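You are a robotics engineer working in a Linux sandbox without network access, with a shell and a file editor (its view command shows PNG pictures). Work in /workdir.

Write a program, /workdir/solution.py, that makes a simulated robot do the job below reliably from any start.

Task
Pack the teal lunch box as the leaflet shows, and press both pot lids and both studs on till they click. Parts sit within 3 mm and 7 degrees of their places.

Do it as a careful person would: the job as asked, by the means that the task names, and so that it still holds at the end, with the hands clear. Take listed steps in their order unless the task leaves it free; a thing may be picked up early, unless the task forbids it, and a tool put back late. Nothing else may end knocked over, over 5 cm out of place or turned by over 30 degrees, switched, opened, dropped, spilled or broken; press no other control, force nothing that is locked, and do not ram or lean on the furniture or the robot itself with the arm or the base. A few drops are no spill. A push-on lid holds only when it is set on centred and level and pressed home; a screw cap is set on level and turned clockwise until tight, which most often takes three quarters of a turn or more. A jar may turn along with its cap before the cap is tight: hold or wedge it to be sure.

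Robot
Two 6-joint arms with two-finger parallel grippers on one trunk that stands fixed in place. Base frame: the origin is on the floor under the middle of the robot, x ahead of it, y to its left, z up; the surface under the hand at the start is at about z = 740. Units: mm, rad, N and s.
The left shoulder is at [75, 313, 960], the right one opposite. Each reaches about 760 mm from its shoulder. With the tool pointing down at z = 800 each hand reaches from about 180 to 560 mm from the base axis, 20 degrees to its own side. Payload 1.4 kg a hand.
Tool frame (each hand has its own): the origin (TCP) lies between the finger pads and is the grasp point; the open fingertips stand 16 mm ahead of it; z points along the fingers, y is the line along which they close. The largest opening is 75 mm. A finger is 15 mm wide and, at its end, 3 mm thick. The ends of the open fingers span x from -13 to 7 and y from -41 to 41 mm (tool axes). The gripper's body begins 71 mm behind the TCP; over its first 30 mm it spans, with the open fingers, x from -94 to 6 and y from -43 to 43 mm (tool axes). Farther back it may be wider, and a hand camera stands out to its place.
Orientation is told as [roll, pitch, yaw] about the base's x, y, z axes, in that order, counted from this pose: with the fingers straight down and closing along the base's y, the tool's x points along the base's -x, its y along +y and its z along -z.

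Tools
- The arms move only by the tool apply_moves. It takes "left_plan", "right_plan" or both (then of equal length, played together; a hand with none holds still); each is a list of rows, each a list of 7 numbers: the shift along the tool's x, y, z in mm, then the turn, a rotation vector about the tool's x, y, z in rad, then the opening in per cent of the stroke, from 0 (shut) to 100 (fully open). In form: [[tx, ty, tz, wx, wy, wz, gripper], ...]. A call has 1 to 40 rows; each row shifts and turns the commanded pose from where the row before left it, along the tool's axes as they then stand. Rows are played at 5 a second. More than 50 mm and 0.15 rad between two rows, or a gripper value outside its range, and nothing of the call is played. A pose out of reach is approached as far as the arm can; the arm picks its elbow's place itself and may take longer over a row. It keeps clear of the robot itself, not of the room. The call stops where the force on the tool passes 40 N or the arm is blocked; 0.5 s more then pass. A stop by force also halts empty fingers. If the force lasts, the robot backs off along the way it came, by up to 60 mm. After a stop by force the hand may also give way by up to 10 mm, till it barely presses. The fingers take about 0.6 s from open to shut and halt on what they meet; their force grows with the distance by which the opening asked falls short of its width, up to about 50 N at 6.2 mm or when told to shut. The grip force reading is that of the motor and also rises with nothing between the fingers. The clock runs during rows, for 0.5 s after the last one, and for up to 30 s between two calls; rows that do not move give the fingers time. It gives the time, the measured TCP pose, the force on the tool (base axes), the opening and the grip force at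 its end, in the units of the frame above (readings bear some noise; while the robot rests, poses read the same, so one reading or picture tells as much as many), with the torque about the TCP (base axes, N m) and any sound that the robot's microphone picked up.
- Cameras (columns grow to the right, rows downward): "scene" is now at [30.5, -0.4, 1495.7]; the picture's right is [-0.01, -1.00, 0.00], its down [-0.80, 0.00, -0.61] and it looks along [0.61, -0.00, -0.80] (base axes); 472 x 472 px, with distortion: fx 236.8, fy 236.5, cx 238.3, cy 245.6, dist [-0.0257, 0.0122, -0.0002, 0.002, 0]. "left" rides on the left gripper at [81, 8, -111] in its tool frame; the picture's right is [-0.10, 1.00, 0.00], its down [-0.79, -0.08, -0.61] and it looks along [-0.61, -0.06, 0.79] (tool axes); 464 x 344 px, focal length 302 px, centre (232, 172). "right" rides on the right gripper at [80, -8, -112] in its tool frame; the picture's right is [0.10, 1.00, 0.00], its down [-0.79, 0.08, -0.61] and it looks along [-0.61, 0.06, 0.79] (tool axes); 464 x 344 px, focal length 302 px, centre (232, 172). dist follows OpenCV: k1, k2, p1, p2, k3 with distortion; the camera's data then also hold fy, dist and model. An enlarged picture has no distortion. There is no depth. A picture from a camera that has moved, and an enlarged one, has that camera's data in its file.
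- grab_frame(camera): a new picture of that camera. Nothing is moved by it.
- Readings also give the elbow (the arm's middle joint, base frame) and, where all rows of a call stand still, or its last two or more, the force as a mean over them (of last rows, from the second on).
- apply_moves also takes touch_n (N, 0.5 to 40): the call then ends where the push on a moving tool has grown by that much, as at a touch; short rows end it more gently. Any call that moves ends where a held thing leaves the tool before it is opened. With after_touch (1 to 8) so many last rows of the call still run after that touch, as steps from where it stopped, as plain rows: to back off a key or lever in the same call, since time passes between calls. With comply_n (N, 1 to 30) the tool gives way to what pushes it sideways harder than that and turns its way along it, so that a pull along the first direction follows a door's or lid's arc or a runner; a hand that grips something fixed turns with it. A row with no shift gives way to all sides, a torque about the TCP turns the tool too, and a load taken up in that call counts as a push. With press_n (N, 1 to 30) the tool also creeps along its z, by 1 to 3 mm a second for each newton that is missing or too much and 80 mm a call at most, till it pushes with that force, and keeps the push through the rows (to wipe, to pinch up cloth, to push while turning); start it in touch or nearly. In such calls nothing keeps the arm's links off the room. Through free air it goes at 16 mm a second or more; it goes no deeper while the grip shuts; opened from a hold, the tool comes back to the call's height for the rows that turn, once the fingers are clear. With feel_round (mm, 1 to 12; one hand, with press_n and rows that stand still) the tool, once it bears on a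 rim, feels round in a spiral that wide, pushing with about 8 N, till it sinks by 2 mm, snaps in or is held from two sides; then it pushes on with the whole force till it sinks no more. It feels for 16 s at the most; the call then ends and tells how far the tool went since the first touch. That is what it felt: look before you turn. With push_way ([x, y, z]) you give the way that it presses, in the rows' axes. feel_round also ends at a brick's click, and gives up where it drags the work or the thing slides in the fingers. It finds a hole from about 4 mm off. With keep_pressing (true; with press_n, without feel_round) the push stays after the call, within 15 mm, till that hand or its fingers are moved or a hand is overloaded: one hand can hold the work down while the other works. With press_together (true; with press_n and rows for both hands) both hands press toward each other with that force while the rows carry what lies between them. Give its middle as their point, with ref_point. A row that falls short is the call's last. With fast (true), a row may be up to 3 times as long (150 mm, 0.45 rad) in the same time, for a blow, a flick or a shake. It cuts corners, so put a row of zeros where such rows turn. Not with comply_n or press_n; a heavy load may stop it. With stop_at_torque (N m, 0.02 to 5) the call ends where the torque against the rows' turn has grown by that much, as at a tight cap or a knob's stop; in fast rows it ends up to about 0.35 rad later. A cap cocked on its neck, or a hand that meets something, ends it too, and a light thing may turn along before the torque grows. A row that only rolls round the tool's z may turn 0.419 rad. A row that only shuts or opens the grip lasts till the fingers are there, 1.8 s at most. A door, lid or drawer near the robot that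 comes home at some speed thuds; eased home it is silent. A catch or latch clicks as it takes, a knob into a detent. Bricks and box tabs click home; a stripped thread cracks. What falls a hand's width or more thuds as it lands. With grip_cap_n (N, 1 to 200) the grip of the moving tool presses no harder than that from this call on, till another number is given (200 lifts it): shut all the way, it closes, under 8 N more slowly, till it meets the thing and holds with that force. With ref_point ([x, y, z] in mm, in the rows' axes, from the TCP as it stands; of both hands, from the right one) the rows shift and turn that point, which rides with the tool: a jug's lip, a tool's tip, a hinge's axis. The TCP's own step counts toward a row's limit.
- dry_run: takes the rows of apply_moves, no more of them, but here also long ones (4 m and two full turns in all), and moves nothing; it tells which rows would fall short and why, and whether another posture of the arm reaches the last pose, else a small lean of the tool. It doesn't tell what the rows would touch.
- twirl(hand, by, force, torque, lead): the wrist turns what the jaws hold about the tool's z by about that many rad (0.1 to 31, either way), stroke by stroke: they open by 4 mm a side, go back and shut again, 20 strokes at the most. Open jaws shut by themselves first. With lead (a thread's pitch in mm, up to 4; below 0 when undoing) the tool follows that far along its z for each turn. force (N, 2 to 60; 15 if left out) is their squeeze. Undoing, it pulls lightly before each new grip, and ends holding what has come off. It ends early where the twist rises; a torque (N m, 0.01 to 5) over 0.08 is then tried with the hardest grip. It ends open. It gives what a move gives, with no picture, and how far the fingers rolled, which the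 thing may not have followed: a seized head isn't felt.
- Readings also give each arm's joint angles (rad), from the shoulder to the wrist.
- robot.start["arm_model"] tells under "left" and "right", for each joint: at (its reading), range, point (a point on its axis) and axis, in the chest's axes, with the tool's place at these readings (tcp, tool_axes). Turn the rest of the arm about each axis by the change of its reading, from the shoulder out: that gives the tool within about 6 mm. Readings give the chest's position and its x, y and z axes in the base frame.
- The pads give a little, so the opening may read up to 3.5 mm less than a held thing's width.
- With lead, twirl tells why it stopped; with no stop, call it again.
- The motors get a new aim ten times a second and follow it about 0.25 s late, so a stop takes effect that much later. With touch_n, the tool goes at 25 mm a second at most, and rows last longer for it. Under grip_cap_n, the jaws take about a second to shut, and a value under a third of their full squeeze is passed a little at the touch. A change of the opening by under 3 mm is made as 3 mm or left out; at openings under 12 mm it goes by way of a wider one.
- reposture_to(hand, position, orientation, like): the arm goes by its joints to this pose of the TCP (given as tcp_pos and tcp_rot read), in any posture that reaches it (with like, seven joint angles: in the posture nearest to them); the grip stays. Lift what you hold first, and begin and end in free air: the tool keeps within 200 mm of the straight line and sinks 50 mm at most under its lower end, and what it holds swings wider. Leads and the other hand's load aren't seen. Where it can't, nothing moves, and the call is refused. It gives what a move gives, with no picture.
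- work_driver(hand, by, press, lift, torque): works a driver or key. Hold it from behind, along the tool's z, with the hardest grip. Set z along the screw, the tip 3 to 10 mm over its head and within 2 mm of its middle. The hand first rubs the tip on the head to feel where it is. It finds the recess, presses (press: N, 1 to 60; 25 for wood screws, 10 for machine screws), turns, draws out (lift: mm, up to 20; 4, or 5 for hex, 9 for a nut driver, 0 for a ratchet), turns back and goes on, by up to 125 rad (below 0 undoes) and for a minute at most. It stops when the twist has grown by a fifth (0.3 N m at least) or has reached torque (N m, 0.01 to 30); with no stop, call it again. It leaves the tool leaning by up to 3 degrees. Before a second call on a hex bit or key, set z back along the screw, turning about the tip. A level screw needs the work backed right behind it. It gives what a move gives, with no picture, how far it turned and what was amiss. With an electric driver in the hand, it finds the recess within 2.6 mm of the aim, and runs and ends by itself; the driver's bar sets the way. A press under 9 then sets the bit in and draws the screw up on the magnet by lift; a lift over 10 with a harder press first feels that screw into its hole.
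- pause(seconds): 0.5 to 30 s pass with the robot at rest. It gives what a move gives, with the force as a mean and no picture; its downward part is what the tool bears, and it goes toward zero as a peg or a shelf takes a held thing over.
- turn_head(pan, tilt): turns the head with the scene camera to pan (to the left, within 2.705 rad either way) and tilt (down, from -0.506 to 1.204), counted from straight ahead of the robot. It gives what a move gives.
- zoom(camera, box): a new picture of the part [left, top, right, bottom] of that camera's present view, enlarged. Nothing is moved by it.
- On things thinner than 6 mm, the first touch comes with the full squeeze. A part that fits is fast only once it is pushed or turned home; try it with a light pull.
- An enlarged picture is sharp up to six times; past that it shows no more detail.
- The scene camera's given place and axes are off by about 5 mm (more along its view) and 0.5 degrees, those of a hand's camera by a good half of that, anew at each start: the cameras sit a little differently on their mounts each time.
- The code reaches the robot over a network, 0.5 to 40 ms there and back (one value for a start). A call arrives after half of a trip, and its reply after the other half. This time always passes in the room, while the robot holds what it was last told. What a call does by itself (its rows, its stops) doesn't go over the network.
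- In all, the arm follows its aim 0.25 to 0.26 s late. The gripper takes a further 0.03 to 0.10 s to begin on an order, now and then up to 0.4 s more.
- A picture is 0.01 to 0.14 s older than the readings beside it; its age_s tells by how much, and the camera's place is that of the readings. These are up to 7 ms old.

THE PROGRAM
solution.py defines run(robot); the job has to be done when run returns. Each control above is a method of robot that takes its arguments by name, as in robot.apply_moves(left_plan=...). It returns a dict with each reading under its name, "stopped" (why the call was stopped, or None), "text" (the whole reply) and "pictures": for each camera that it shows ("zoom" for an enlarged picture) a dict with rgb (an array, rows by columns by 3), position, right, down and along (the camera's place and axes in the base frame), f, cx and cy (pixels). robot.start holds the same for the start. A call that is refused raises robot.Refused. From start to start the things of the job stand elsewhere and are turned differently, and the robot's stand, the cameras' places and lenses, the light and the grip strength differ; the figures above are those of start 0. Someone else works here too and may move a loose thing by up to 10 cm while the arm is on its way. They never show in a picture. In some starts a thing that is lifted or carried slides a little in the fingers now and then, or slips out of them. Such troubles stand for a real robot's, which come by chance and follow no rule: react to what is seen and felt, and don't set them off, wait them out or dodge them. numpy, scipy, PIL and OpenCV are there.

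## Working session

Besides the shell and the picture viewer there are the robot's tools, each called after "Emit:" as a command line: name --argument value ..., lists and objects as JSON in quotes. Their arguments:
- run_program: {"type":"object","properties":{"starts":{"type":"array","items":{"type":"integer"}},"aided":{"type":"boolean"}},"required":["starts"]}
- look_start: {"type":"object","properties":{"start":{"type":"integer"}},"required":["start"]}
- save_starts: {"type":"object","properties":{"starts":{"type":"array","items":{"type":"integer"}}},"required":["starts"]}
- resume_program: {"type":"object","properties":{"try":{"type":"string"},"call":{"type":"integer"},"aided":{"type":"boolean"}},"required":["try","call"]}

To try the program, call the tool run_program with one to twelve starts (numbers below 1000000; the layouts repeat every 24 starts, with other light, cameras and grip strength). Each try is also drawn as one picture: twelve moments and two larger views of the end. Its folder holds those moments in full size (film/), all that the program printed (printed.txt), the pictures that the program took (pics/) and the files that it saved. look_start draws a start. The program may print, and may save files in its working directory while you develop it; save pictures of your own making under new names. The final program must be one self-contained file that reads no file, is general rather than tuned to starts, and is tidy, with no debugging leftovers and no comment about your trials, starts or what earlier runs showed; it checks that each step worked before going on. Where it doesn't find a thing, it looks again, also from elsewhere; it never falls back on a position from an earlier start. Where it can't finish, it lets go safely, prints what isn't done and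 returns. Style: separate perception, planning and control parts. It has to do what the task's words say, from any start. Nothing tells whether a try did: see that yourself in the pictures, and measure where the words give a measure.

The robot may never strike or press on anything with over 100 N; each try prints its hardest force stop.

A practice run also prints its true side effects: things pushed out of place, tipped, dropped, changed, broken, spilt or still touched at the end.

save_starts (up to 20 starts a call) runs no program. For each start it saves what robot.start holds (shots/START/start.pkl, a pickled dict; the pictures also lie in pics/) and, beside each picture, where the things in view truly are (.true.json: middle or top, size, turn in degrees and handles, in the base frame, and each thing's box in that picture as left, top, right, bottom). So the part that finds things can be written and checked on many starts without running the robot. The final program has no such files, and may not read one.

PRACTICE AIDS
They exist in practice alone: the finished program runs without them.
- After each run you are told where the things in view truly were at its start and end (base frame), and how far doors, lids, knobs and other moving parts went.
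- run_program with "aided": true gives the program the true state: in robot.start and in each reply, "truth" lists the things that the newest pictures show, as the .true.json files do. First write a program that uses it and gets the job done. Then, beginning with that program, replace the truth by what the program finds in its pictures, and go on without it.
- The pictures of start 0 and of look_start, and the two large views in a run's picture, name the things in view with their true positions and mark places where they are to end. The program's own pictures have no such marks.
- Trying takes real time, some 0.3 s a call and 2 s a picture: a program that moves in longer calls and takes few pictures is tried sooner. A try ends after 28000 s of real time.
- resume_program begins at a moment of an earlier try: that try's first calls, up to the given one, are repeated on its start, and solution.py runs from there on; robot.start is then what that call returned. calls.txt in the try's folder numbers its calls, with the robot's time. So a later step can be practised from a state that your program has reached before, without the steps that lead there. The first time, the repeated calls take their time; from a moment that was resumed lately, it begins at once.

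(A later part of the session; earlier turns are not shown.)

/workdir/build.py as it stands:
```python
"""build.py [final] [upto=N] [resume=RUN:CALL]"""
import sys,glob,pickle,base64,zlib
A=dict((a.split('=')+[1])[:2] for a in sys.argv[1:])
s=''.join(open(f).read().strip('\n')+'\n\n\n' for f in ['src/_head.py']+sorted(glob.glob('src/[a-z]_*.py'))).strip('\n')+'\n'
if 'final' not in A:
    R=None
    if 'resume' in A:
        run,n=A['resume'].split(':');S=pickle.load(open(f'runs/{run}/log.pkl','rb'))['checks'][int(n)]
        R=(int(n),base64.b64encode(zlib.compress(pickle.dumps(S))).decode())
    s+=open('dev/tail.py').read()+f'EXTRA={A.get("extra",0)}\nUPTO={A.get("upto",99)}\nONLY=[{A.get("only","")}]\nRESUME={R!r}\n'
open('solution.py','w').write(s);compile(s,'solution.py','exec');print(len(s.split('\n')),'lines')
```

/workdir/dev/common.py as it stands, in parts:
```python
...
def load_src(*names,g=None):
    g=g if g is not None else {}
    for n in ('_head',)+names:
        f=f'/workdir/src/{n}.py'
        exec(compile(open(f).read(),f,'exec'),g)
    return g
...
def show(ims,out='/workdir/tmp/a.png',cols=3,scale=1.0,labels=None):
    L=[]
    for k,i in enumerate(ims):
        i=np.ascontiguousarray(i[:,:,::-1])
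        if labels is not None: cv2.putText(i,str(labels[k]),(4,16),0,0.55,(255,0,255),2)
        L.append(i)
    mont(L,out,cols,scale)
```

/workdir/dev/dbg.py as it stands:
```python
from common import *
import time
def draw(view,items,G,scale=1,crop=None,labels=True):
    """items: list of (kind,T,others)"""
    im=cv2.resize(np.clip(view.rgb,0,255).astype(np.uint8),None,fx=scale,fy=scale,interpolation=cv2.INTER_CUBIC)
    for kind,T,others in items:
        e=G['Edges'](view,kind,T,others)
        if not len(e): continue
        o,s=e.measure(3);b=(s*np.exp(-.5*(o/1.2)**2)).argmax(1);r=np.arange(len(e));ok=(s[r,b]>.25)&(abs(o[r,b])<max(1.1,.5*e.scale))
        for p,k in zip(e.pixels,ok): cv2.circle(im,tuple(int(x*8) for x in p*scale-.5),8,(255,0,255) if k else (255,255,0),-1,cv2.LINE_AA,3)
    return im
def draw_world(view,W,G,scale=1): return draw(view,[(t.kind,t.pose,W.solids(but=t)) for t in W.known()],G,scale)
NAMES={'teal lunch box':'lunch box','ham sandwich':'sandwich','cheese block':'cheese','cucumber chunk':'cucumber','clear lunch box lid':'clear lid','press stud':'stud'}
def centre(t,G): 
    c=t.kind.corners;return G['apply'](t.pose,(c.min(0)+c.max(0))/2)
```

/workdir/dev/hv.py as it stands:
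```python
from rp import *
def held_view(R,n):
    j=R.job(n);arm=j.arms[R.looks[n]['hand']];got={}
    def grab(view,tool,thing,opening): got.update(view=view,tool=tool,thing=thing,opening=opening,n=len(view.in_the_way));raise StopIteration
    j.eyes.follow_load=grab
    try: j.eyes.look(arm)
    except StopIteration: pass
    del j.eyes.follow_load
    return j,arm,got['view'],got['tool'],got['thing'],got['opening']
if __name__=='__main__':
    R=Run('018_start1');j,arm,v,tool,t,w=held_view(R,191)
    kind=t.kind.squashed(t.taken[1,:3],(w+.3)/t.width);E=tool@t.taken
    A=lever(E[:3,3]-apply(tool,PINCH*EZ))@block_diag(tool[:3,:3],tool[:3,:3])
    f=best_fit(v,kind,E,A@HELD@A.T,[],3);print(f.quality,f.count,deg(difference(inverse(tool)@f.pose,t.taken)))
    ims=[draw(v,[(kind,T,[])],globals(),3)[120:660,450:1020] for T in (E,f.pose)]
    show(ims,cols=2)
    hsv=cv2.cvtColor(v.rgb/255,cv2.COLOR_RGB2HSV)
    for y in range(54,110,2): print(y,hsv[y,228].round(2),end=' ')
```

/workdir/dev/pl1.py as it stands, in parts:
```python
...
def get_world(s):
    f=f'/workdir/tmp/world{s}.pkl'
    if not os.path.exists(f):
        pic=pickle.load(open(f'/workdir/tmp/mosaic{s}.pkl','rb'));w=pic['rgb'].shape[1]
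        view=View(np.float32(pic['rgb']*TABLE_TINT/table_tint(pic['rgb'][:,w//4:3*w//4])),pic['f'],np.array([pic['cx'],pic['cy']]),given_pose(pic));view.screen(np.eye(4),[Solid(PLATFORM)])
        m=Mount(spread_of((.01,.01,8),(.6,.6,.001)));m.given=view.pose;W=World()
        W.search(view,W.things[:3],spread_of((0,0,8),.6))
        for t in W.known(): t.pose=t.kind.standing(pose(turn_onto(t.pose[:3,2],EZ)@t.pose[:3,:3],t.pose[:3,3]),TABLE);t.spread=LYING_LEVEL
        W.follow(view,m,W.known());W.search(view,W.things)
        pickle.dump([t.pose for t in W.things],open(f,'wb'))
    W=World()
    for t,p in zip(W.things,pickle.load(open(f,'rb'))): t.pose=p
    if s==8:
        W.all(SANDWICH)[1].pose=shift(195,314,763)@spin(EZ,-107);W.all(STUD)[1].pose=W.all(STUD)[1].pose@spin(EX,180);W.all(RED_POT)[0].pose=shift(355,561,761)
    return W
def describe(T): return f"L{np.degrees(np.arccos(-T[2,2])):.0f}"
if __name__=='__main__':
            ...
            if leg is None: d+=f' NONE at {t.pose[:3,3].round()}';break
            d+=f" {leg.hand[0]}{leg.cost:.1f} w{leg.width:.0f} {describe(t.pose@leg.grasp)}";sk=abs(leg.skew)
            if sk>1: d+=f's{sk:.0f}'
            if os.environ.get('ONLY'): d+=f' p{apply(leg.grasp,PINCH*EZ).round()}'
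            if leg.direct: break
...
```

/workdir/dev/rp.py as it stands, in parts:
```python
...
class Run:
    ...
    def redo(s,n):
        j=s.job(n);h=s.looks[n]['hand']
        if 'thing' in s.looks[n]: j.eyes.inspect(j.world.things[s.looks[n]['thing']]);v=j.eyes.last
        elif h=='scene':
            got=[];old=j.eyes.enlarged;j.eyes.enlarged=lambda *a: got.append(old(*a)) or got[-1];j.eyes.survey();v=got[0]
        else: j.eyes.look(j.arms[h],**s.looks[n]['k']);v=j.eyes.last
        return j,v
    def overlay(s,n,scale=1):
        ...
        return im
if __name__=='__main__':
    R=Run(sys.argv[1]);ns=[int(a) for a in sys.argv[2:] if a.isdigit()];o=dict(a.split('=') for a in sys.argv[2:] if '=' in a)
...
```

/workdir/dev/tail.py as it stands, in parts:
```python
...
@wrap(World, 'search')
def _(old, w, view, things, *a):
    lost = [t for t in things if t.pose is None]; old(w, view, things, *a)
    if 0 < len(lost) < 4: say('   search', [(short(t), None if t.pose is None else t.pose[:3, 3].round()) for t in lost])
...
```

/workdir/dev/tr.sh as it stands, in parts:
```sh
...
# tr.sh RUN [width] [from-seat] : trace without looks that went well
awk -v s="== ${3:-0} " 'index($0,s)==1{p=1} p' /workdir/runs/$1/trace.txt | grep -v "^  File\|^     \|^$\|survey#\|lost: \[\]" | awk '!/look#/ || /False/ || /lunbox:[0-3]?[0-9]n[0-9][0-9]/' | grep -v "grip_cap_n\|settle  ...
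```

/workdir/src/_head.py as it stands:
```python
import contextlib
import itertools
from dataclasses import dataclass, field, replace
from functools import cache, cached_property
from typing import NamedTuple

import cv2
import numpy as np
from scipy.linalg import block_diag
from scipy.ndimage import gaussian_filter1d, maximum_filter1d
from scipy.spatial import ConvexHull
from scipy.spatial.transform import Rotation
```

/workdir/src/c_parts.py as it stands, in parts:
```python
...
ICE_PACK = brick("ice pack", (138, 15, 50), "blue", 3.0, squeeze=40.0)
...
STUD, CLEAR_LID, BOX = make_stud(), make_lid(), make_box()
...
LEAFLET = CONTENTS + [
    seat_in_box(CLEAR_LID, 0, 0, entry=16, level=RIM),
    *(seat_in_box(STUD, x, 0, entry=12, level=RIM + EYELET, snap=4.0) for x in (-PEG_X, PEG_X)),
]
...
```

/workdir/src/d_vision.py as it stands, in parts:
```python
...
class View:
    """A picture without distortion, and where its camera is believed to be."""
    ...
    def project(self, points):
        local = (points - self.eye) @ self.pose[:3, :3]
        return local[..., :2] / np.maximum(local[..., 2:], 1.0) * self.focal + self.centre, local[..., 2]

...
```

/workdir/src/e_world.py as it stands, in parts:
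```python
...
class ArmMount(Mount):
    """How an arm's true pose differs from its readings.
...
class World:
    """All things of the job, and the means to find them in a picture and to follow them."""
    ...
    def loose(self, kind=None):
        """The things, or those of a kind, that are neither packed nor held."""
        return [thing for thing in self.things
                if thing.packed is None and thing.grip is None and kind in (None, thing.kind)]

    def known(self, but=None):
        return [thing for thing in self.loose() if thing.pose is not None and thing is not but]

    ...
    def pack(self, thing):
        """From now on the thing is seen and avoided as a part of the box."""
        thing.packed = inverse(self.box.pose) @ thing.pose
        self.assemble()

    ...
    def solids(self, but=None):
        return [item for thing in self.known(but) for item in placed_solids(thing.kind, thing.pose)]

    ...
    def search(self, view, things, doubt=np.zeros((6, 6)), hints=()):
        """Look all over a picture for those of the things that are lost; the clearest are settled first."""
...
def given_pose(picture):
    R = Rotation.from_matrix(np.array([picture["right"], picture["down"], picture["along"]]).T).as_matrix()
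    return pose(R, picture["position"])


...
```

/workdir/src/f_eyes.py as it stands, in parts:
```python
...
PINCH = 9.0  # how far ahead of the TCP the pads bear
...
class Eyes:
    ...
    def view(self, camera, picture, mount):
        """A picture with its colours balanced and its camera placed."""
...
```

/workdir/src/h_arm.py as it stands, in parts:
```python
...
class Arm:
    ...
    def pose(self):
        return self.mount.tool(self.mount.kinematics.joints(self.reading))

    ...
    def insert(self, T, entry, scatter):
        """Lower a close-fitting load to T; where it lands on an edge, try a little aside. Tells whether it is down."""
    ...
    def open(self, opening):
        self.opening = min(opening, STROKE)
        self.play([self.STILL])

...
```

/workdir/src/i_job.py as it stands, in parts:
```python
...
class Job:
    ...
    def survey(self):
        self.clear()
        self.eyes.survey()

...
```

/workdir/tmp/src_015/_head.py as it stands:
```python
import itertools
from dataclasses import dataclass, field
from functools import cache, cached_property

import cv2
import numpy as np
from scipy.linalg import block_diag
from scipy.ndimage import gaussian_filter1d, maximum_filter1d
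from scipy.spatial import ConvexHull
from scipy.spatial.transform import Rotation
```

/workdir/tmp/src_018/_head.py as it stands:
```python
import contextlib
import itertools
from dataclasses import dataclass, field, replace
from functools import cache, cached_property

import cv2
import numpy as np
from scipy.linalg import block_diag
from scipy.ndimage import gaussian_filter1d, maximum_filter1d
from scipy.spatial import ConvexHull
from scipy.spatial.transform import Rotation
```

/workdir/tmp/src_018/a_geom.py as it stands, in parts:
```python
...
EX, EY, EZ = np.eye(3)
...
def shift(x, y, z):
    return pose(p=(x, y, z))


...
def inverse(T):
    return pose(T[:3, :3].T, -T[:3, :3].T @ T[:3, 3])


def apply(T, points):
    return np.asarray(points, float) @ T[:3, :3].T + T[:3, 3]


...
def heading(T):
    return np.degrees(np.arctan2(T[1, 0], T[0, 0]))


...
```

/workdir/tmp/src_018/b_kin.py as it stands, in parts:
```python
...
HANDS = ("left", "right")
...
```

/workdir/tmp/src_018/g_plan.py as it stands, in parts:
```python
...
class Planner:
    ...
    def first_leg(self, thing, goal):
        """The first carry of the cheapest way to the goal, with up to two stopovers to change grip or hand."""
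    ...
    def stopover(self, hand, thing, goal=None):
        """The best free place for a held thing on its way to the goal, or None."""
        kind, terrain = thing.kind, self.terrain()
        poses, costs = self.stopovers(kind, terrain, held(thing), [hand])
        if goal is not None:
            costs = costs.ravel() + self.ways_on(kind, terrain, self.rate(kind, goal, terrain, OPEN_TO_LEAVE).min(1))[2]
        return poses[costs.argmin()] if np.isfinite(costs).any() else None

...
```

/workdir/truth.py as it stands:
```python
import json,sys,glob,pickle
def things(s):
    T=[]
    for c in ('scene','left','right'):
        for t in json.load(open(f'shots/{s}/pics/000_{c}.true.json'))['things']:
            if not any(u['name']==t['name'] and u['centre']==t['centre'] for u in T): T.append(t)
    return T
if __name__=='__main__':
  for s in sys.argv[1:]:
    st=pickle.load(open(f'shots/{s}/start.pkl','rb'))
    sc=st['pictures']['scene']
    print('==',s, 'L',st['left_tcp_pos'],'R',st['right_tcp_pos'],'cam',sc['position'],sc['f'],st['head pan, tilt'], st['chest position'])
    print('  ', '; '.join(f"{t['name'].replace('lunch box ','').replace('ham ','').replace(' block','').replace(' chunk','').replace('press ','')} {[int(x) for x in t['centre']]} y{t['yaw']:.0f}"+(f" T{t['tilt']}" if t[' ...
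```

```bash
cd /workdir/dev && export OMP_NUM_THREADS=1 OPENBLAS_NUM_THREADS=1; cat > pl2.py <<'E'
"""survey of the stored mosaics with the present code, then the plan for every seat"""
from dbg import *
import re
G=load_src(*[os.path.basename(f)[:-3] for f in sorted(glob.glob('/workdir/src/[a-g]_*.py'))],g=globals())
def get_world(s,fresh=False):
    f=f'/workdir/tmp/w2_{s}.pkl'
    if fresh or not os.path.exists(f):
        pic=pickle.load(open(f'/workdir/tmp/mosaic{s}.pkl','rb'));W=World();E=Eyes(None,W);E.head.given=given_pose(pic)
        E.enlarged=lambda *a: E.view('scene',pic,E.head);E.survey();E.survey()
        pickle.dump([t.pose for t in W.things],open(f,'wb'))
    W=World()
    for t,p in zip(W.things,pickle.load(open(f,'rb'))): t.pose=p
    return W
def describe(T): return f"L{np.degrees(np.arccos(-T[2,2])):.0f}"
if __name__=='__main__':
  ONLY=os.environ.get('ONLY')
  for s in map(int,sys.argv[1:]):
    W=get_world(s,os.environ.get('FRESH'));eye=shift(81,8,-111);P=Planner(W,{h:ArmMount(h,eye) for h in HANDS});o=[];t0=time.time();done={}
    for i,seat in enumerate(LEAFLET):
        kind=seat.kind;t=W.loose(kind)[0];goal=W.box.pose@(seat.pose if seat.base is None else done[seat.base].packed@seat.pose);d=''
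        if t.pose is None: o.append('LOST '+kind.name)
        elif not ONLY or str(i) in ONLY.split(','):
          for n in range(4):
            leg=P.first_leg(t,goal)
            if leg is None: d+=f' NONE at {t.pose[:3,3].round()} up{t.pose[2,:3].round(1)}';break
            d+=f" {leg.hand[0]}{leg.cost:.1f} w{leg.width:.0f} {describe(t.pose@leg.grasp)}";sk=abs(leg.skew)
            if sk>1: d+=f's{sk:.0f}'
            if ONLY: d+=f' p{apply(leg.grasp,PINCH*EZ).round()}'
            if leg.direct: break
            t.grip=inverse(leg.grasp);t.width=leg.width;t.pose=P.stopover(leg.hand,t,goal);t.grip=None;d+='>'
            if t.pose is None: d+='NOSTOP';break
          o.append(kind.name.replace('yellow','y')[:9]+d)
        t.pose=goal;W.pack(t);done[seat]=t
    o=[x for x in o if "NO" in x or ">" in x or "LOST" in x or re.search(r's\d',x) or os.environ.get("ALL") or ONLY]
    print('==',s,round(time.time()-t0),'s:','; '.join(o),flush=True)
E
(python3 pl2.py 0 2 4 6 8 10 > ../tmp/o1.txt 2>&1 &  python3 pl2.py 1 3 5 7 9 11 > ../tmp/o2.txt 2>&1; wait); cat ../tmp/o1.txt ../tmp/o2.txt
```

```text
== 0 2 s: ice pack l6.5 w15 L37s12
== 2 1 s: ice pack l9.1 w15 L37s24; stud l13.1 w20 L45s16> l1.1 w20 L8
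== 4 3 s: ice pack l8.3 w15 L45s16; cheese l7.4 w44 L30> l3.4 w48 L38; stud r4.6 w20 L0> l0.9 w20 L0
== 6 3 s: ice pack l8.2 w15 L22s20; cheese l4.4 w48 L15> l1.0 w48 L0
== 8 2 s: sandwich l5.7 w52 L38> l1.9 w52 L0; stud NONE at [ 336. -336.  750.] up[ 0.  0. -1.]
== 10 1 s: stud r4.6 w20 L0> l0.9 w20 L0
== 1 3 s: cheese l6.2 w32 L52> l1.7 w48 L15
== 3 1 s: 
== 5 2 s: ice pack NONE at [689. 460. 749.] up[-0.   1.   0.1]; cucumber l4.9 w35 L34> l0.5 w35 L22; stud r4.6 w20 L0> l0.9 w20 L0
== 7 1 s: ice pack l7.4 w15 L45s12; stud r14.3 w20 L38s20> l0.9 w20 L0
== 9 2 s: ice pack l14.8 w50 L45> r4.9 w15 L38s4
== 11 2 s: ice pack l6.6 w15 L37s12; cheese r3.6 w48 L37s4; stud r4.6 w20 L0> l0.9 w20 L0
```

```bash
cd /workdir && python3 build.py extra
```

```text
2250 lines
```

Emit:
run_program --starts '[2,4]' --aided true

```text
start 2: the program ran to its end; ended at 7 s after 10 calls; force stops 0; side effects: none; picture: runs/019_start2/film.png
truly, at the start (base frame, mm): teal lunch box middle [465.0, 162.0, 765.0], turned -90.0 degrees; ice pack middle [634.0, 553.0, 765.0], turned 97.0 degrees; divider middle [494.0, 365.0, 775.0], turned -90.0 degrees; divider middle [530.0, 365.0, 775.0], turned -90.0 degrees; divider middle [564.0, 365.0, 775.0], turned -90.0 degrees; ham sandwich middle [523.0, 569.0, 773.0], turned 77.0 degrees; ham sandwich middle [299.0, 425.0, 763.0], turned 162.0 degrees; cheese block middle [264.0, 204.0, 762.0], turned 145.0 degrees; flapjack middle [408.0, 357.0, 771.0], turned -90.0 degrees; cucumber chunk middle [530.0, 661.0, 762.0], turned 106.0 degrees; red pot middle [638.0, 381.0, 761.0], turned -116.0 degrees; yellow pot middle [492.0, 443.0, 771.0], turned -90.0 degrees; clear lunch box lid middle [520.0, -155.0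, 778.0], turned -93.0 degrees; red pot lid middle [413.0, -34.0, 756.0], turned -93.0 degrees; yellow pot lid middle [362.0, -122.0, 754.0], turned -78.0 degrees; press stud middle [666.0, 17.0, 750.0], turned 71.0 degrees
truly, at the end (base frame, mm): teal lunch box middle [465.0, 162.0, 765.0], turned -90.0 degrees; ice pack middle [634.0, 553.0, 765.0], turned 97.0 degrees; divider middle [494.0, 365.0, 775.0], turned -90.0 degrees; divider middle [530.0, 365.0, 775.0], turned -90.0 degrees; divider middle [564.0, 365.0, 775.0], turned -90.0 degrees; ham sandwich middle [523.0, 569.0, 773.0], turned 77.0 degrees; ham sandwich middle [299.0, 425.0, 763.0], turned 162.0 degrees; cheese block middle [264.0, 204.0, 762.0], turned 145.0 degrees; flapjack middle [408.0, 357.0, 771.0], turned -90.0 degrees; cucumber chunk middle [530.0, 661.0, 762.0], turned 106.0 degrees; red pot middle [638.0, 381.0, 761.0], turned -116.0 degrees; yellow pot middle [492.0, 443.0, 771.0], turned -90.0 degrees; clear lunch box lid middle [520.0, -155.0, 778.0], turned -93.0 degrees; red pot lid middle [413.0, -34.0, 756.0], turned -93.0 degrees; yellow pot lid middle [362.0, -122.0, 754.0], turned -78.0 degrees; press stud middle [666.0, 17.0, 750.0], turned 71.0 degrees
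Trying again: the left arm does not reach there
Trying again: the left arm does not reach there
Trying again: the left arm does not reach there
Trying again: the left arm does not reach there
Trying again: the left arm does not reach there
Trying again: the left arm does not reach there
Trying again: the left arm does not reach there
Trying again: the left arm does not reach there
Not done: ['divider', 'divider', 'divider', 'ice pack', 'sandwich', 'sandwich', 'cheese', 'cucumber', 'flapjack', 'red pot', 'yellow pot', 'red pot lid', 'yellow pot lid', 'clear lid', 'stud', 'stud']

start 4: the program ran to its end; ended at 200 s after 184 calls; force stops 0; side effects: none; picture: runs/019_start4/film.png
truly, at the start (base frame, mm): teal lunch box middle [491.0, 107.0, 765.0], turned -93.0 degrees; ice pack middle [686.0, 348.0, 765.0], turned 76.0 degrees; divider middle [546.0, 315.0, 775.0], turned -90.0 degrees; divider middle [581.0, 315.0, 775.0], turned -90.0 degrees; divider middle [616.0, 315.0, 775.0], turned -90.0 degrees; ham sandwich middle [311.0, 523.0, 763.0], turned 22.0 degrees; ham sandwich middle [335.0, 243.0, 763.0], turned 105.0 degrees; cheese block middle [542.0, 615.0, 756.0], turned -169.0 degrees; flapjack middle [458.0, 307.0, 771.0], turned -90.0 degrees; cucumber chunk middle [340.0, 321.0, 762.0], turned 131.0 degrees; red pot middle [542.0, 475.0, 771.0], turned -90.0 degrees; yellow pot middle [542.0, 393.0, 771.0], turned -90.0 degrees; clear lunch box lid middle [566.0, -203.0, 778.0], turned -90.0 degrees; red pot lid middle [452.0, -88.0, 756.0], turned -90.0 degrees; yellow pot lid middle [384.0, -251.0, 746.0], turned -4.0 degrees; press stud middle [454.0, -300.0, 760.0], turned -113.0 degrees
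truly, at the end (base frame, mm): teal lunch box middle [493.0, 106.0, 765.0], turned -93.0 degrees; ice pack middle [496.0, 138.0, 769.0], turned -3.0 degrees; divider middle [497.0, 181.0, 769.0], turned -93.0 degrees; divider middle [517.0, 95.0, 769.0], turned -93.0 degrees; divider middle [469.0, 99.0, 769.0], turned -92.0 degrees; ham sandwich middle [533.0, 180.0, 767.0], turned -93.0 degrees; ham sandwich middle [335.0, 243.0, 763.0], turned 105.0 degrees; cheese block middle [542.0, 615.0, 756.0], turned -169.0 degrees; flapjack middle [458.0, 307.0, 771.0], turned -90.0 degrees; cucumber chunk middle [340.0, 321.0, 762.0], turned 131.0 degrees; red pot middle [542.0, 475.0, 771.0], turned -90.0 degrees; yellow pot middle [542.0, 393.0, 771.0], turned -90.0 degrees; clear lunch box lid middle [566.0, -203.0, 778.0], turned -90.0 degrees; red pot lid middle [452.0, -88.0, 756.0], turned -90.0 degrees; yellow pot lid middle [384.0, -251.0, 746.0], turned -4.0 degrees; press stud middle [454.0, -300.0, 760.0], turned -113.0 degrees
Not done: TypeError("_() got an unexpected keyword argument 'hints'. Did you mean 'things'?")
```

```bash
cd /workdir; head -c 1500 runs/019_start2/trace.txt; echo; python3 - <<'E'
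import pickle,numpy as np
L=pickle.load(open('runs/019_start2/log.pkl','rb'))
for c in L['calls'][:5]:
    print(c['call'],{k:v for k,v in c.items() if k.startswith('left_') and ('tcp' in k or 'joint' in k)})
    if 'left_plan' in c['kw']: print(np.round(c['kw']['left_plan'],2))
E
python3 truth.py 2 | head -1
```

```text
  TROUBLE the left arm does not reach there
  TROUBLE the left arm does not reach there
  TROUBLE the left arm does not reach there
  TROUBLE the left arm does not reach there
  TROUBLE the left arm does not reach there
  TROUBLE the left arm does not reach there
  TROUBLE the left arm does not reach there
  TROUBLE the left arm does not reach there
END NOT DONE
time 7.2 cpu 1

turn_head {'left_tcp_pos': [239.1, 314.9, 1028.6], 'left_tcp_rot': [0.009, 0.007, -0.005], 'left_joint angles': [-0.059, -0.162, 0.0, 1.782, 1.527, 1.58, -0.065]}
grab_frame {}
apply_moves {'left_tcp_pos': [239.2, 314.9, 1029.1], 'left_tcp_rot': [0.009, 0.005, -0.005], 'left_joint angles': [-0.059, -0.162, 0.0, 1.78, 1.529, 1.58, -0.065]}
[[ 1.270e+00  2.300e-01 -4.195e+01  0.000e+00  0.000e+00  0.000e+00
   1.000e+02]
 [ 1.400e+00  2.200e-01 -4.195e+01  0.000e+00  0.000e+00  0.000e+00
   1.000e+02]
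 [ 1.540e+00  2.100e-01 -4.195e+01  0.000e+00  0.000e+00  0.000e+00
   1.000e+02]
 [-2.954e+01  1.703e+01  2.114e+01 -0.000e+00 -3.000e-02 -5.000e-02
   1.000e+02]
 [-2.505e+01  2.089e+01  2.333e+01 -0.000e+00 -2.000e-02 -5.000e-02
   1.000e+02]
 [-1.904e+01  2.526e+01  2.463e+01 -1.000e-02 -2.000e-02 -6.000e-02
   1.000e+02]
 [-1.143e+01  2.964e+01  2.437e+01 -1.000e-02 -2.000e-02 -6.000e-02
   1.000e+02]
 [-2.390e+00  3.337e+01  2.189e+01 -1.000e-02 -1.000e-02 -7.000e-02
   1.000e+02]
 [ 8.240e+00  3.547e+01  1.634e+01 -1.000e-02  0.000e+00 -8.000e-02
   1.000e+02]
 [ 1.869e+01  3.428e+01  8.020e+00 -1.000e-02  1.000e-02 -8.000e-02
   1.000e+02]
 [ 2.704e+01  2.932e+01 -1.100e+00  0.000e+00  3.000e-02 -8.000e-02
   1.000e+02]
 [ 3.243e+01  2.176e+01 -8.570e+00  1.000e-02  3.000e-02 -8.000e-02
   1.000e+02]
 [-0.000e+00  0.000e+00 -0.000e+00 -0.000e+00 -0.000e+00 -0.000e+00
   1.000e+02]
 [ 0.000e+00  0.000e+00  0.000e+00  0.000e+00  0.000e+00  0.000e+00
   1.000e+02]]
apply_moves {'left_tcp_pos': [239.4, 314.8, 1029.5], 'left_tcp_rot': [0.009, 0.005, -0.005], 'left_joint angles': [-0.059, -0.162, 0.0, 1.777, 1.531, 1.58, -0.065]}
[[  0.51   0.13 -17.94   0.     0.     0.   100.  ]
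 [  0.53   0.13 -17.94   0.     0.     0.   100.  ]
 [  0.56   0.13 -17.94   0.     0.     0.   100.  ]
 [  0.58   0.13 -17.94   0.     0.     0.   100.  ]
 [  0.61   0.13 -17.94   0.     0.     0.   100.  ]
 [  0.63   0.13 -17.94   0.     0.     0.   100.  ]
 [  0.66   0.13 -17.94   0.     0.     0.   100.  ]]
apply_moves {'left_tcp_pos': [239.4, 314.8, 1029.5], 'left_tcp_rot': [0.009, 0.005, -0.005], 'left_joint angles': [-0.059, -0.162, 0.0, 1.777, 1.531, 1.58, -0.065]}
[[  0.5    0.13 -17.89   0.     0.     0.   100.  ]
 [  0.53   0.13 -17.89   0.     0.     0.   100.  ]
 [  0.55   0.13 -17.89   0.     0.     0.   100.  ]
 [  0.58   0.13 -17.88   0.     0.     0.   100.  ]
 [  0.6    0.13 -17.88   0.     0.     0.   100.  ]
 [  0.63   0.13 -17.88   0.     0.     0.   100.  ]
 [  0.65   0.13 -17.88   0.     0.     0.   100.  ]]
== 2 L [239.3, 314.7, 1028.6] R [272.4, -15.6, 962.0] cam [  17.6   14.8 1483.5] 196.7 [0.229, 1.093] [0.1, -0.0, 960.1]
```

```bash
cd /workdir && grep -v "grip_cap\|lost: \[\]" runs/019_start4/trace.txt | sed 's/fooboa:[0-9nd]* *//; s/lidboa:[0-9nd]* *//' | cut -c1-230
```

```text
  survey#4
   search [('lunbox', array([487., 109., 736.])), ('fooboa', array([527., 429., 737.])), ('lidboa', array([ 524., -201.,  736.]))] cam1.0/0.5 lunbox:85d6 
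  look#13 r cam6.0/3.9 lunbox:85
  look#15 r cam1.9/0.5 lunbox:83 san0:77 
  look#17 r cam1.3/0.1 lunbox:86
  look#20 l cam13.0/2.1 lunbox:79d3 (1.7s)
  look#22 l cam2.8/0.5 lunbox:87
  look#24 l cam2.2/0.6 lunbox:85 
  survey#26 cam0.4/0.0 lunbox:84d3 clelid:88 icepac:94 div0:67 div1:91 div2:63 redpot:69 yelpot:85 redpotlid:93 yelpotlid:88 fla:83 cuc:89 san0:78 san1:70 che:94 stu0:91 stu1:88
== 0 divider @48 t=54.3
  take div2 left at [548. 314. 775.] w61 lean7 skew0 cost0.9 
  look#50 l cam3.0/0.3 lunbox:80 div2:83d2 div0:71d2 yelpot:66 div1:82 icepac:85
  look#58 l held[True 81 [-0.5 -0.  -0.   0.  -0.9 -0.3]] cam0.7/0.0 lunbox:77 yelpot:61 div0:66 div1:84 ERR[ 2.1  0.7 -1.2] tilt 1/3
  look#60 l held[True 88 [-0.  -0.1 -0.6  0.1  1.1 -0.1]] cam1.9/0.2 lunbox:81 fla:49n13 div0:78 div1:91 ERR[ 1.1  0.1 -1. ] tilt 2/3
  look#64 l held[True 93 [-0.  -0.  -0.4  0.   0.6 -0.1]] cam0.9/0.1 lunbox:83 fla:51d2 div0:78 div1:88 ERR[ 1.2 -0.2  0.4] tilt 0/1
   insert 31>33.1(-0.4,-0.4)F1 27>29.4(-0.3,0.7)F2 23>26.5(0.5,0.6)F1 19>21.6(0.4,0.2)F1 8>10.1(0.4,-0.2)F1 -2>0.3(0.5,0.4)F1 -> True
  inspect#76 cam0.3/0.0 lunbox:91 san0:59 div2:87 icepac:83 ERR[ 0.9 -0.1  0.1] tilt 0/0
  sits True [-0.4 -0.1 -0.   0.3 -0.1 -0.1]
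== 1 divider @76 t=81.8
  take div0 left at [585. 316. 775.] w61 lean20 skew0 cost1.1 
  look#78 l cam1.5/0.4 yelpot:76 div0:87 div1:87 icepac:83
  look#85 l held[True 94 [ 0.7 -0.2 -0.2  0.4  1.2 -0. ]] cam0.3/0.2 yelpot:78d2 icepac:77d2 ERR[2.9 1.  0.5] tilt 4/4
  look#87 l held[True 87 [ 0.2 -0.  -0.1 -0.   0.4  0.1]] cam0.9/0.3 lunbox:78 clelid:69 ERR[ 2.3  0.4 -1.1] tilt 1/1
  look#91 l held[True 91 [ 0.2  0.1 -0.4 -0.2 -0.  -0. ]] cam0.4/0.1 lunbox:76 ERR[ 1.7 -0.  -0.7] tilt 0/1
   insert 32>32.8(-0.3,-0.5)F0 28>30.0(0.3,-1.7)F2 24>25.0(0.8,-1.6)F2 20>22.0(1.3,-0.9)F1 16>18.6(1.5,-1.0)F1 5>7.6(2.0,-0.4)F2 -2>0.4(1.9,-0.6)F1 -> True
  inspect#104 cam0.2/0.0 lunbox:90 san0:59 div0:82 icepac:83d2 ERR[0.7 0.5 0.1] tilt 0/0
  sits True [ 0.7  0.3 -0.   0.1 -0.1 -0.2]
== 2 divider @104 t=110.3
  take div1 left at [620. 316. 775.] w61 lean26 skew0 cost1.3 
  look#106 l cam1.9/0.5 div1:84 icepac:88
  look#115 l held[True 95 [ 1.5  0.5  0.2 -0.9  0.3  0. ]] cam0.5/0.3 icepac:78 ERR[3.3 1.1 0.6] tilt 4/3
  look#117 l held[True 94 [ 0.3 -0.  -0.4 -0.1 -0.1 -0.1]] cam2.0/0.2 lunbox:76 clelid:77 ERR[1.3 0.3 0.2] tilt 1/1
  look#121 l held[True 93 [ 0.2 -0.  -0.3 -0.  -0.2 -0.1]] cam0.3/0.1 lunbox:79 clelid:74 ERR[ 1.6  0.5 -0.3] tilt 1/1
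   insert 33>33.1(0.3,1.0)F2 28>29.3(0.8,1.1)F1 25>25.8(0.2,0.9)F1 20>21.0(1.7,0.9)F1 16>17.8(1.6,0.8)F1 5>6.7(2.0,0.7)F1 -2>-0.4(2.0,0.0)F5 -> True
  inspect#132 cam0.1/0.0 lunbox:89 san0:60 div1:84 icepac:85d2 ERR[0.8 0.2 0.1] tilt 0/0
  sits True [-0.5  0.3 -0.1  0.3 -0.2  0.4]
== 3 ice pack @132 t=139.1
  take icepac left at [689. 348. 765.] w15 lean53 skew12 cost7.5 
  look#134 l cam1.2/0.3 icepac:57
  look#142 l held[True 72 [-3.4 -0.6 -1.2  0.7 -1.7  0.2]] cam0.5/0.2 redpot:66 ERR[1.  1.1 4.2] tilt 8/9
  look#144 l held[True 78 [ 0.1  0.  -0.1  0.3  0.1 -0.3]] cam2.5/0.5 lunbox:65 ERR[-0.  -0.1  4.2] tilt 1/4
   settle x4 miss 1.0/2.0
  look#150 l held[True 81 [-0. -0.  0.  0. -0. -0.]] cam0.5/0.0 lunbox:70 ERR[-0.3  0.3  3.7] tilt 0/3
   insert 31>31.4(0.5,-1.1)F2 27>26.7(0.2,-0.6)F1 23>22.8(0.2,-0.3)F0 19>18.3(0.6,-0.6)F2 8>7.9(1.0,-1.1)F2 -1>2.9(4.0,-1.9)F5 -> True
  inspect#161 cam0.1/0.0 lunbox:85d2 san0:60 icepac:91 ERR[-0.5 -0.2  0.1] tilt 0/0
  sits True [ 0.6  0.7 -0.  -0.   0.1  0.1]
== 4 sandwich @161 t=172.4
  take san1 left at [315. 525. 763.] w52 lean0 skew0 cost1.9 
  look#163 l cam2.2/0.3 san1:75d2 
  look#171 l held[True 68/61 [-1.6 -0.  -0.7  0.  -0.6  0.1]] cam0.4/0.1 ERR[0.2 2.3 0.2] tilt 1/0
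  look#173 l held[True 67/67 [ 0.4 -0.  -0.6 -0.   0.6 -0. ]] cam0.9/0.3 lunbox:81 ERR[ 1.  -1.3 -0.6] tilt 0/1
  look#176 l held[True 72 [ 0.2 -0.  -0.3  0.   0.1  0. ]] cam0.4/0.1 lunbox:78 ERR[ 1.1 -0.4  0.5] tilt 0/0
   place 1>1.2(1.8,0.8)F-0 1>1.1(-0.0,0.7)F-1 -> True ERR[ 0.  -0.9  0.3] tilt 0/0
  inspect#184 cam0.1/0.0 lunbox:77 san0:54 san1:44n69 ERR[-0.7 -1.1  0.2] tilt 0/0
END t, turned)
                          ~~~^^^^^^^^^^^^^^^^^^^^^^
  File "solution.py", line 2046, in put_in
    self.let_go(arm, self.goal(seat)[2, 3])
    ~~~~~~~~~~~^^^^^^^^^^^^^^^^^^^^^^^^^^^^
  File "solution.py", line 2062, in let_go
    self.find(thing, [Guess(resting, LYING_LEVEL, 0.15), Guess(left_at, LYING_ANYHOW, 0.05)])
    ~~~~~~~~~^^^^^^^^^^^^^^^^^^^^^^^^^^^^^^^^^^^^^^^^^^^^^^^^^^^^^^^^^^^^^^^^^^^^^^^^^^^^^^^^
  File "solution.py", line 1908, in find
    self.world.search(self.eyes.last, [thing], hints=hints)
    ~~~~~~~~~~~~~~~~~^^^^^^^^^^^^^^^^^^^^^^^^^^^^^^^^^^^^^^
  File "solution.py", line 2118, in <lambda>
    old = getattr(cls, name); setattr(cls, name, lambda self, *a, **k: f(old, self, *a, **k))
                                                                       ~^^^^^^^^^^^^^^^^^^^^
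TypeError: _() got an unexpected keyword argument 'hints'. Did you mean 'things'?

time 199.8 cpu 26
```

```bash
cd /workdir/dev && export OMP_NUM_THREADS=1 OPENBLAS_NUM_THREADS=1; sed -i 's/^def _(old, w, view, things, \*a):/def _(old, w, view, things, *a, **k):/; s/old(w, view, things, \*a)$/old(w, view, things, *a, **k)/' tail.py; grep -n "old(w, view, things" tail.py | cut -c1-150; python3 - <<'E'
from hv import *
R=Run('019_start4')
j,v=R.redo(184);W=j.world
a=draw(v,[(t.kind,t.pose,W.solids(but=t)) for t in W.known()],globals(),2)
print(a.shape,v.focal)
show([a[130:760,0:760],R.overlay(150,2)[0:630,130:760]],cols=2)
E
```

```text
97:    lost = [t for t in things if t.pose is None]; old(w, view, things, *a, **k)
(944, 944, 3) 1216.9
```

View /workdir/tmp/a.png

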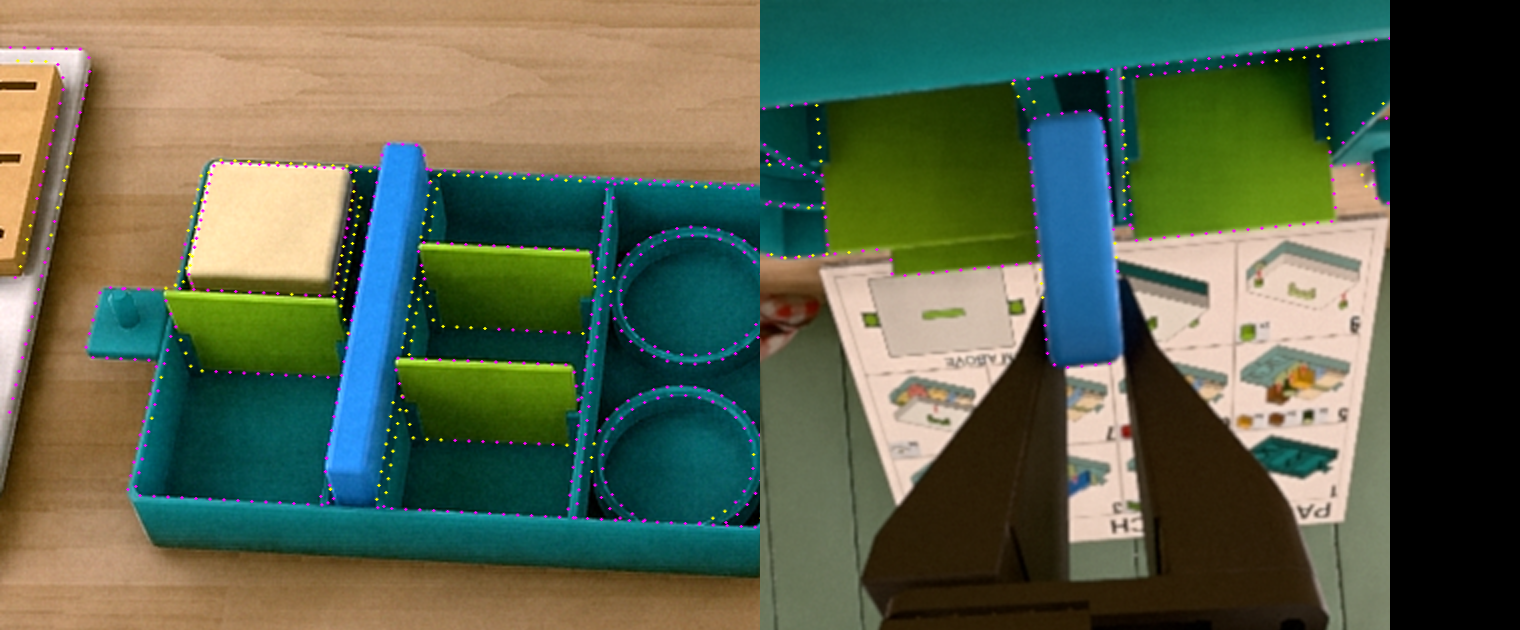

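```bash
cd /workdir && for f in runs/01[3-9]*/trace.txt; do echo "$f takes $(grep -c '^  take' $f) drops $(grep -c 'left the tool' $f)"; grep -B6 'STOP.*left the tool' $f | grep "take\|left the tool" | cut -c1-260; done; python3 - <<'E'
import pickle,cv2,numpy as np,sys
sys.path.insert(0,'dev')
from pl2 import *
ims=[]
for s,k in ((4,STUD),(8,STUD),(5,ICE_PACK),(9,ICE_PACK)):
    W=get_world(s);pic=pickle.load(open(f'/workdir/tmp/mosaic{s}.pkl','rb'));v=View(pic['rgb'],pic['f'],np.array([pic['cx'],pic['cy']]),given_pose(pic))
    for t in W.loose(k):
        print(s,t,t.pose[:3,3].round(),t.pose[2,:3].round(2),round(heading(t.pose)))
        u,w=v.project(t.pose[:3,3])[0].astype(int);r=35 if k is STUD else 105
        ims.append(cv2.resize(np.uint8(pic['rgb'][max(w-r,0):w+r,u-r:u+r].clip(0,255)),(210,210),interpolation=cv2.INTER_CUBIC))
show(ims,cols=6)
E
```

```text
runs/013_start0/trace.txt takes 5 drops 2
  take icepac left at [618. 488. 775.] w15 lean37 skew18 cost5.9 
   #107 122.0s {} w 0.0 g 3.4 F [3.1, 0.3, -0.9] STOP stopped in row 3 (left hand): the held thing left the tool; the commanded pose is now the measured one stopped in row 3 (left hand): the held thing left the tool; the commanded pose is now the measured one
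runs/013_start1/trace.txt takes 7 drops 0
runs/014_start0/trace.txt takes 13 drops 0
runs/014_start7/trace.txt takes 4 drops 0
runs/015_start0/trace.txt takes 3 drops 0
runs/015_start1/trace.txt takes 5 drops 0
runs/016_start0/trace.txt takes 14 drops 0
runs/016_start1/trace.txt takes 14 drops 0
runs/017_start1/trace.txt takes 6 drops 0
runs/017_start3/trace.txt takes 25 drops 2
   #438 486.7s {} w 15.2 g 0.0 F [-3.3, -3.9, 0.3] STOP stopped in row 20 (right hand): the held thing left the tool; the commanded pose is now the measured one 
runs/018_start1/trace.txt takes 23 drops 0
runs/018_start3/trace.txt takes 18 drops 2
  take clelid right at [ 513. -357.  800.] w13 lean7 skew0 cost0.6 
   #393 416.9s {} w 0.0 g 17.9 F [2.3, -0.5, -1.9] STOP stopped in row 4 (right hand): the held thing left the tool; the commanded pose is now the measured one 
runs/019_start2/trace.txt takes 0 drops 0
runs/019_start4/trace.txt takes 5 drops 0
4 stud [ 452. -300.  760.] [-0. -0.  1.] 3
4 stud [ 400. -337.  751.] [-0.  1.  0.] -87
8 stud [ 243. -160.  750.] [-0.  0.  1.] -4
8 stud [ 336. -336.  750.] [ 0.  0. -1.] -1
5 ice pack [689. 460. 749.] [-0.    1.    0.08] 120
9 ice pack [434. 475. 748.] [-0.  1.  0.] 165
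```

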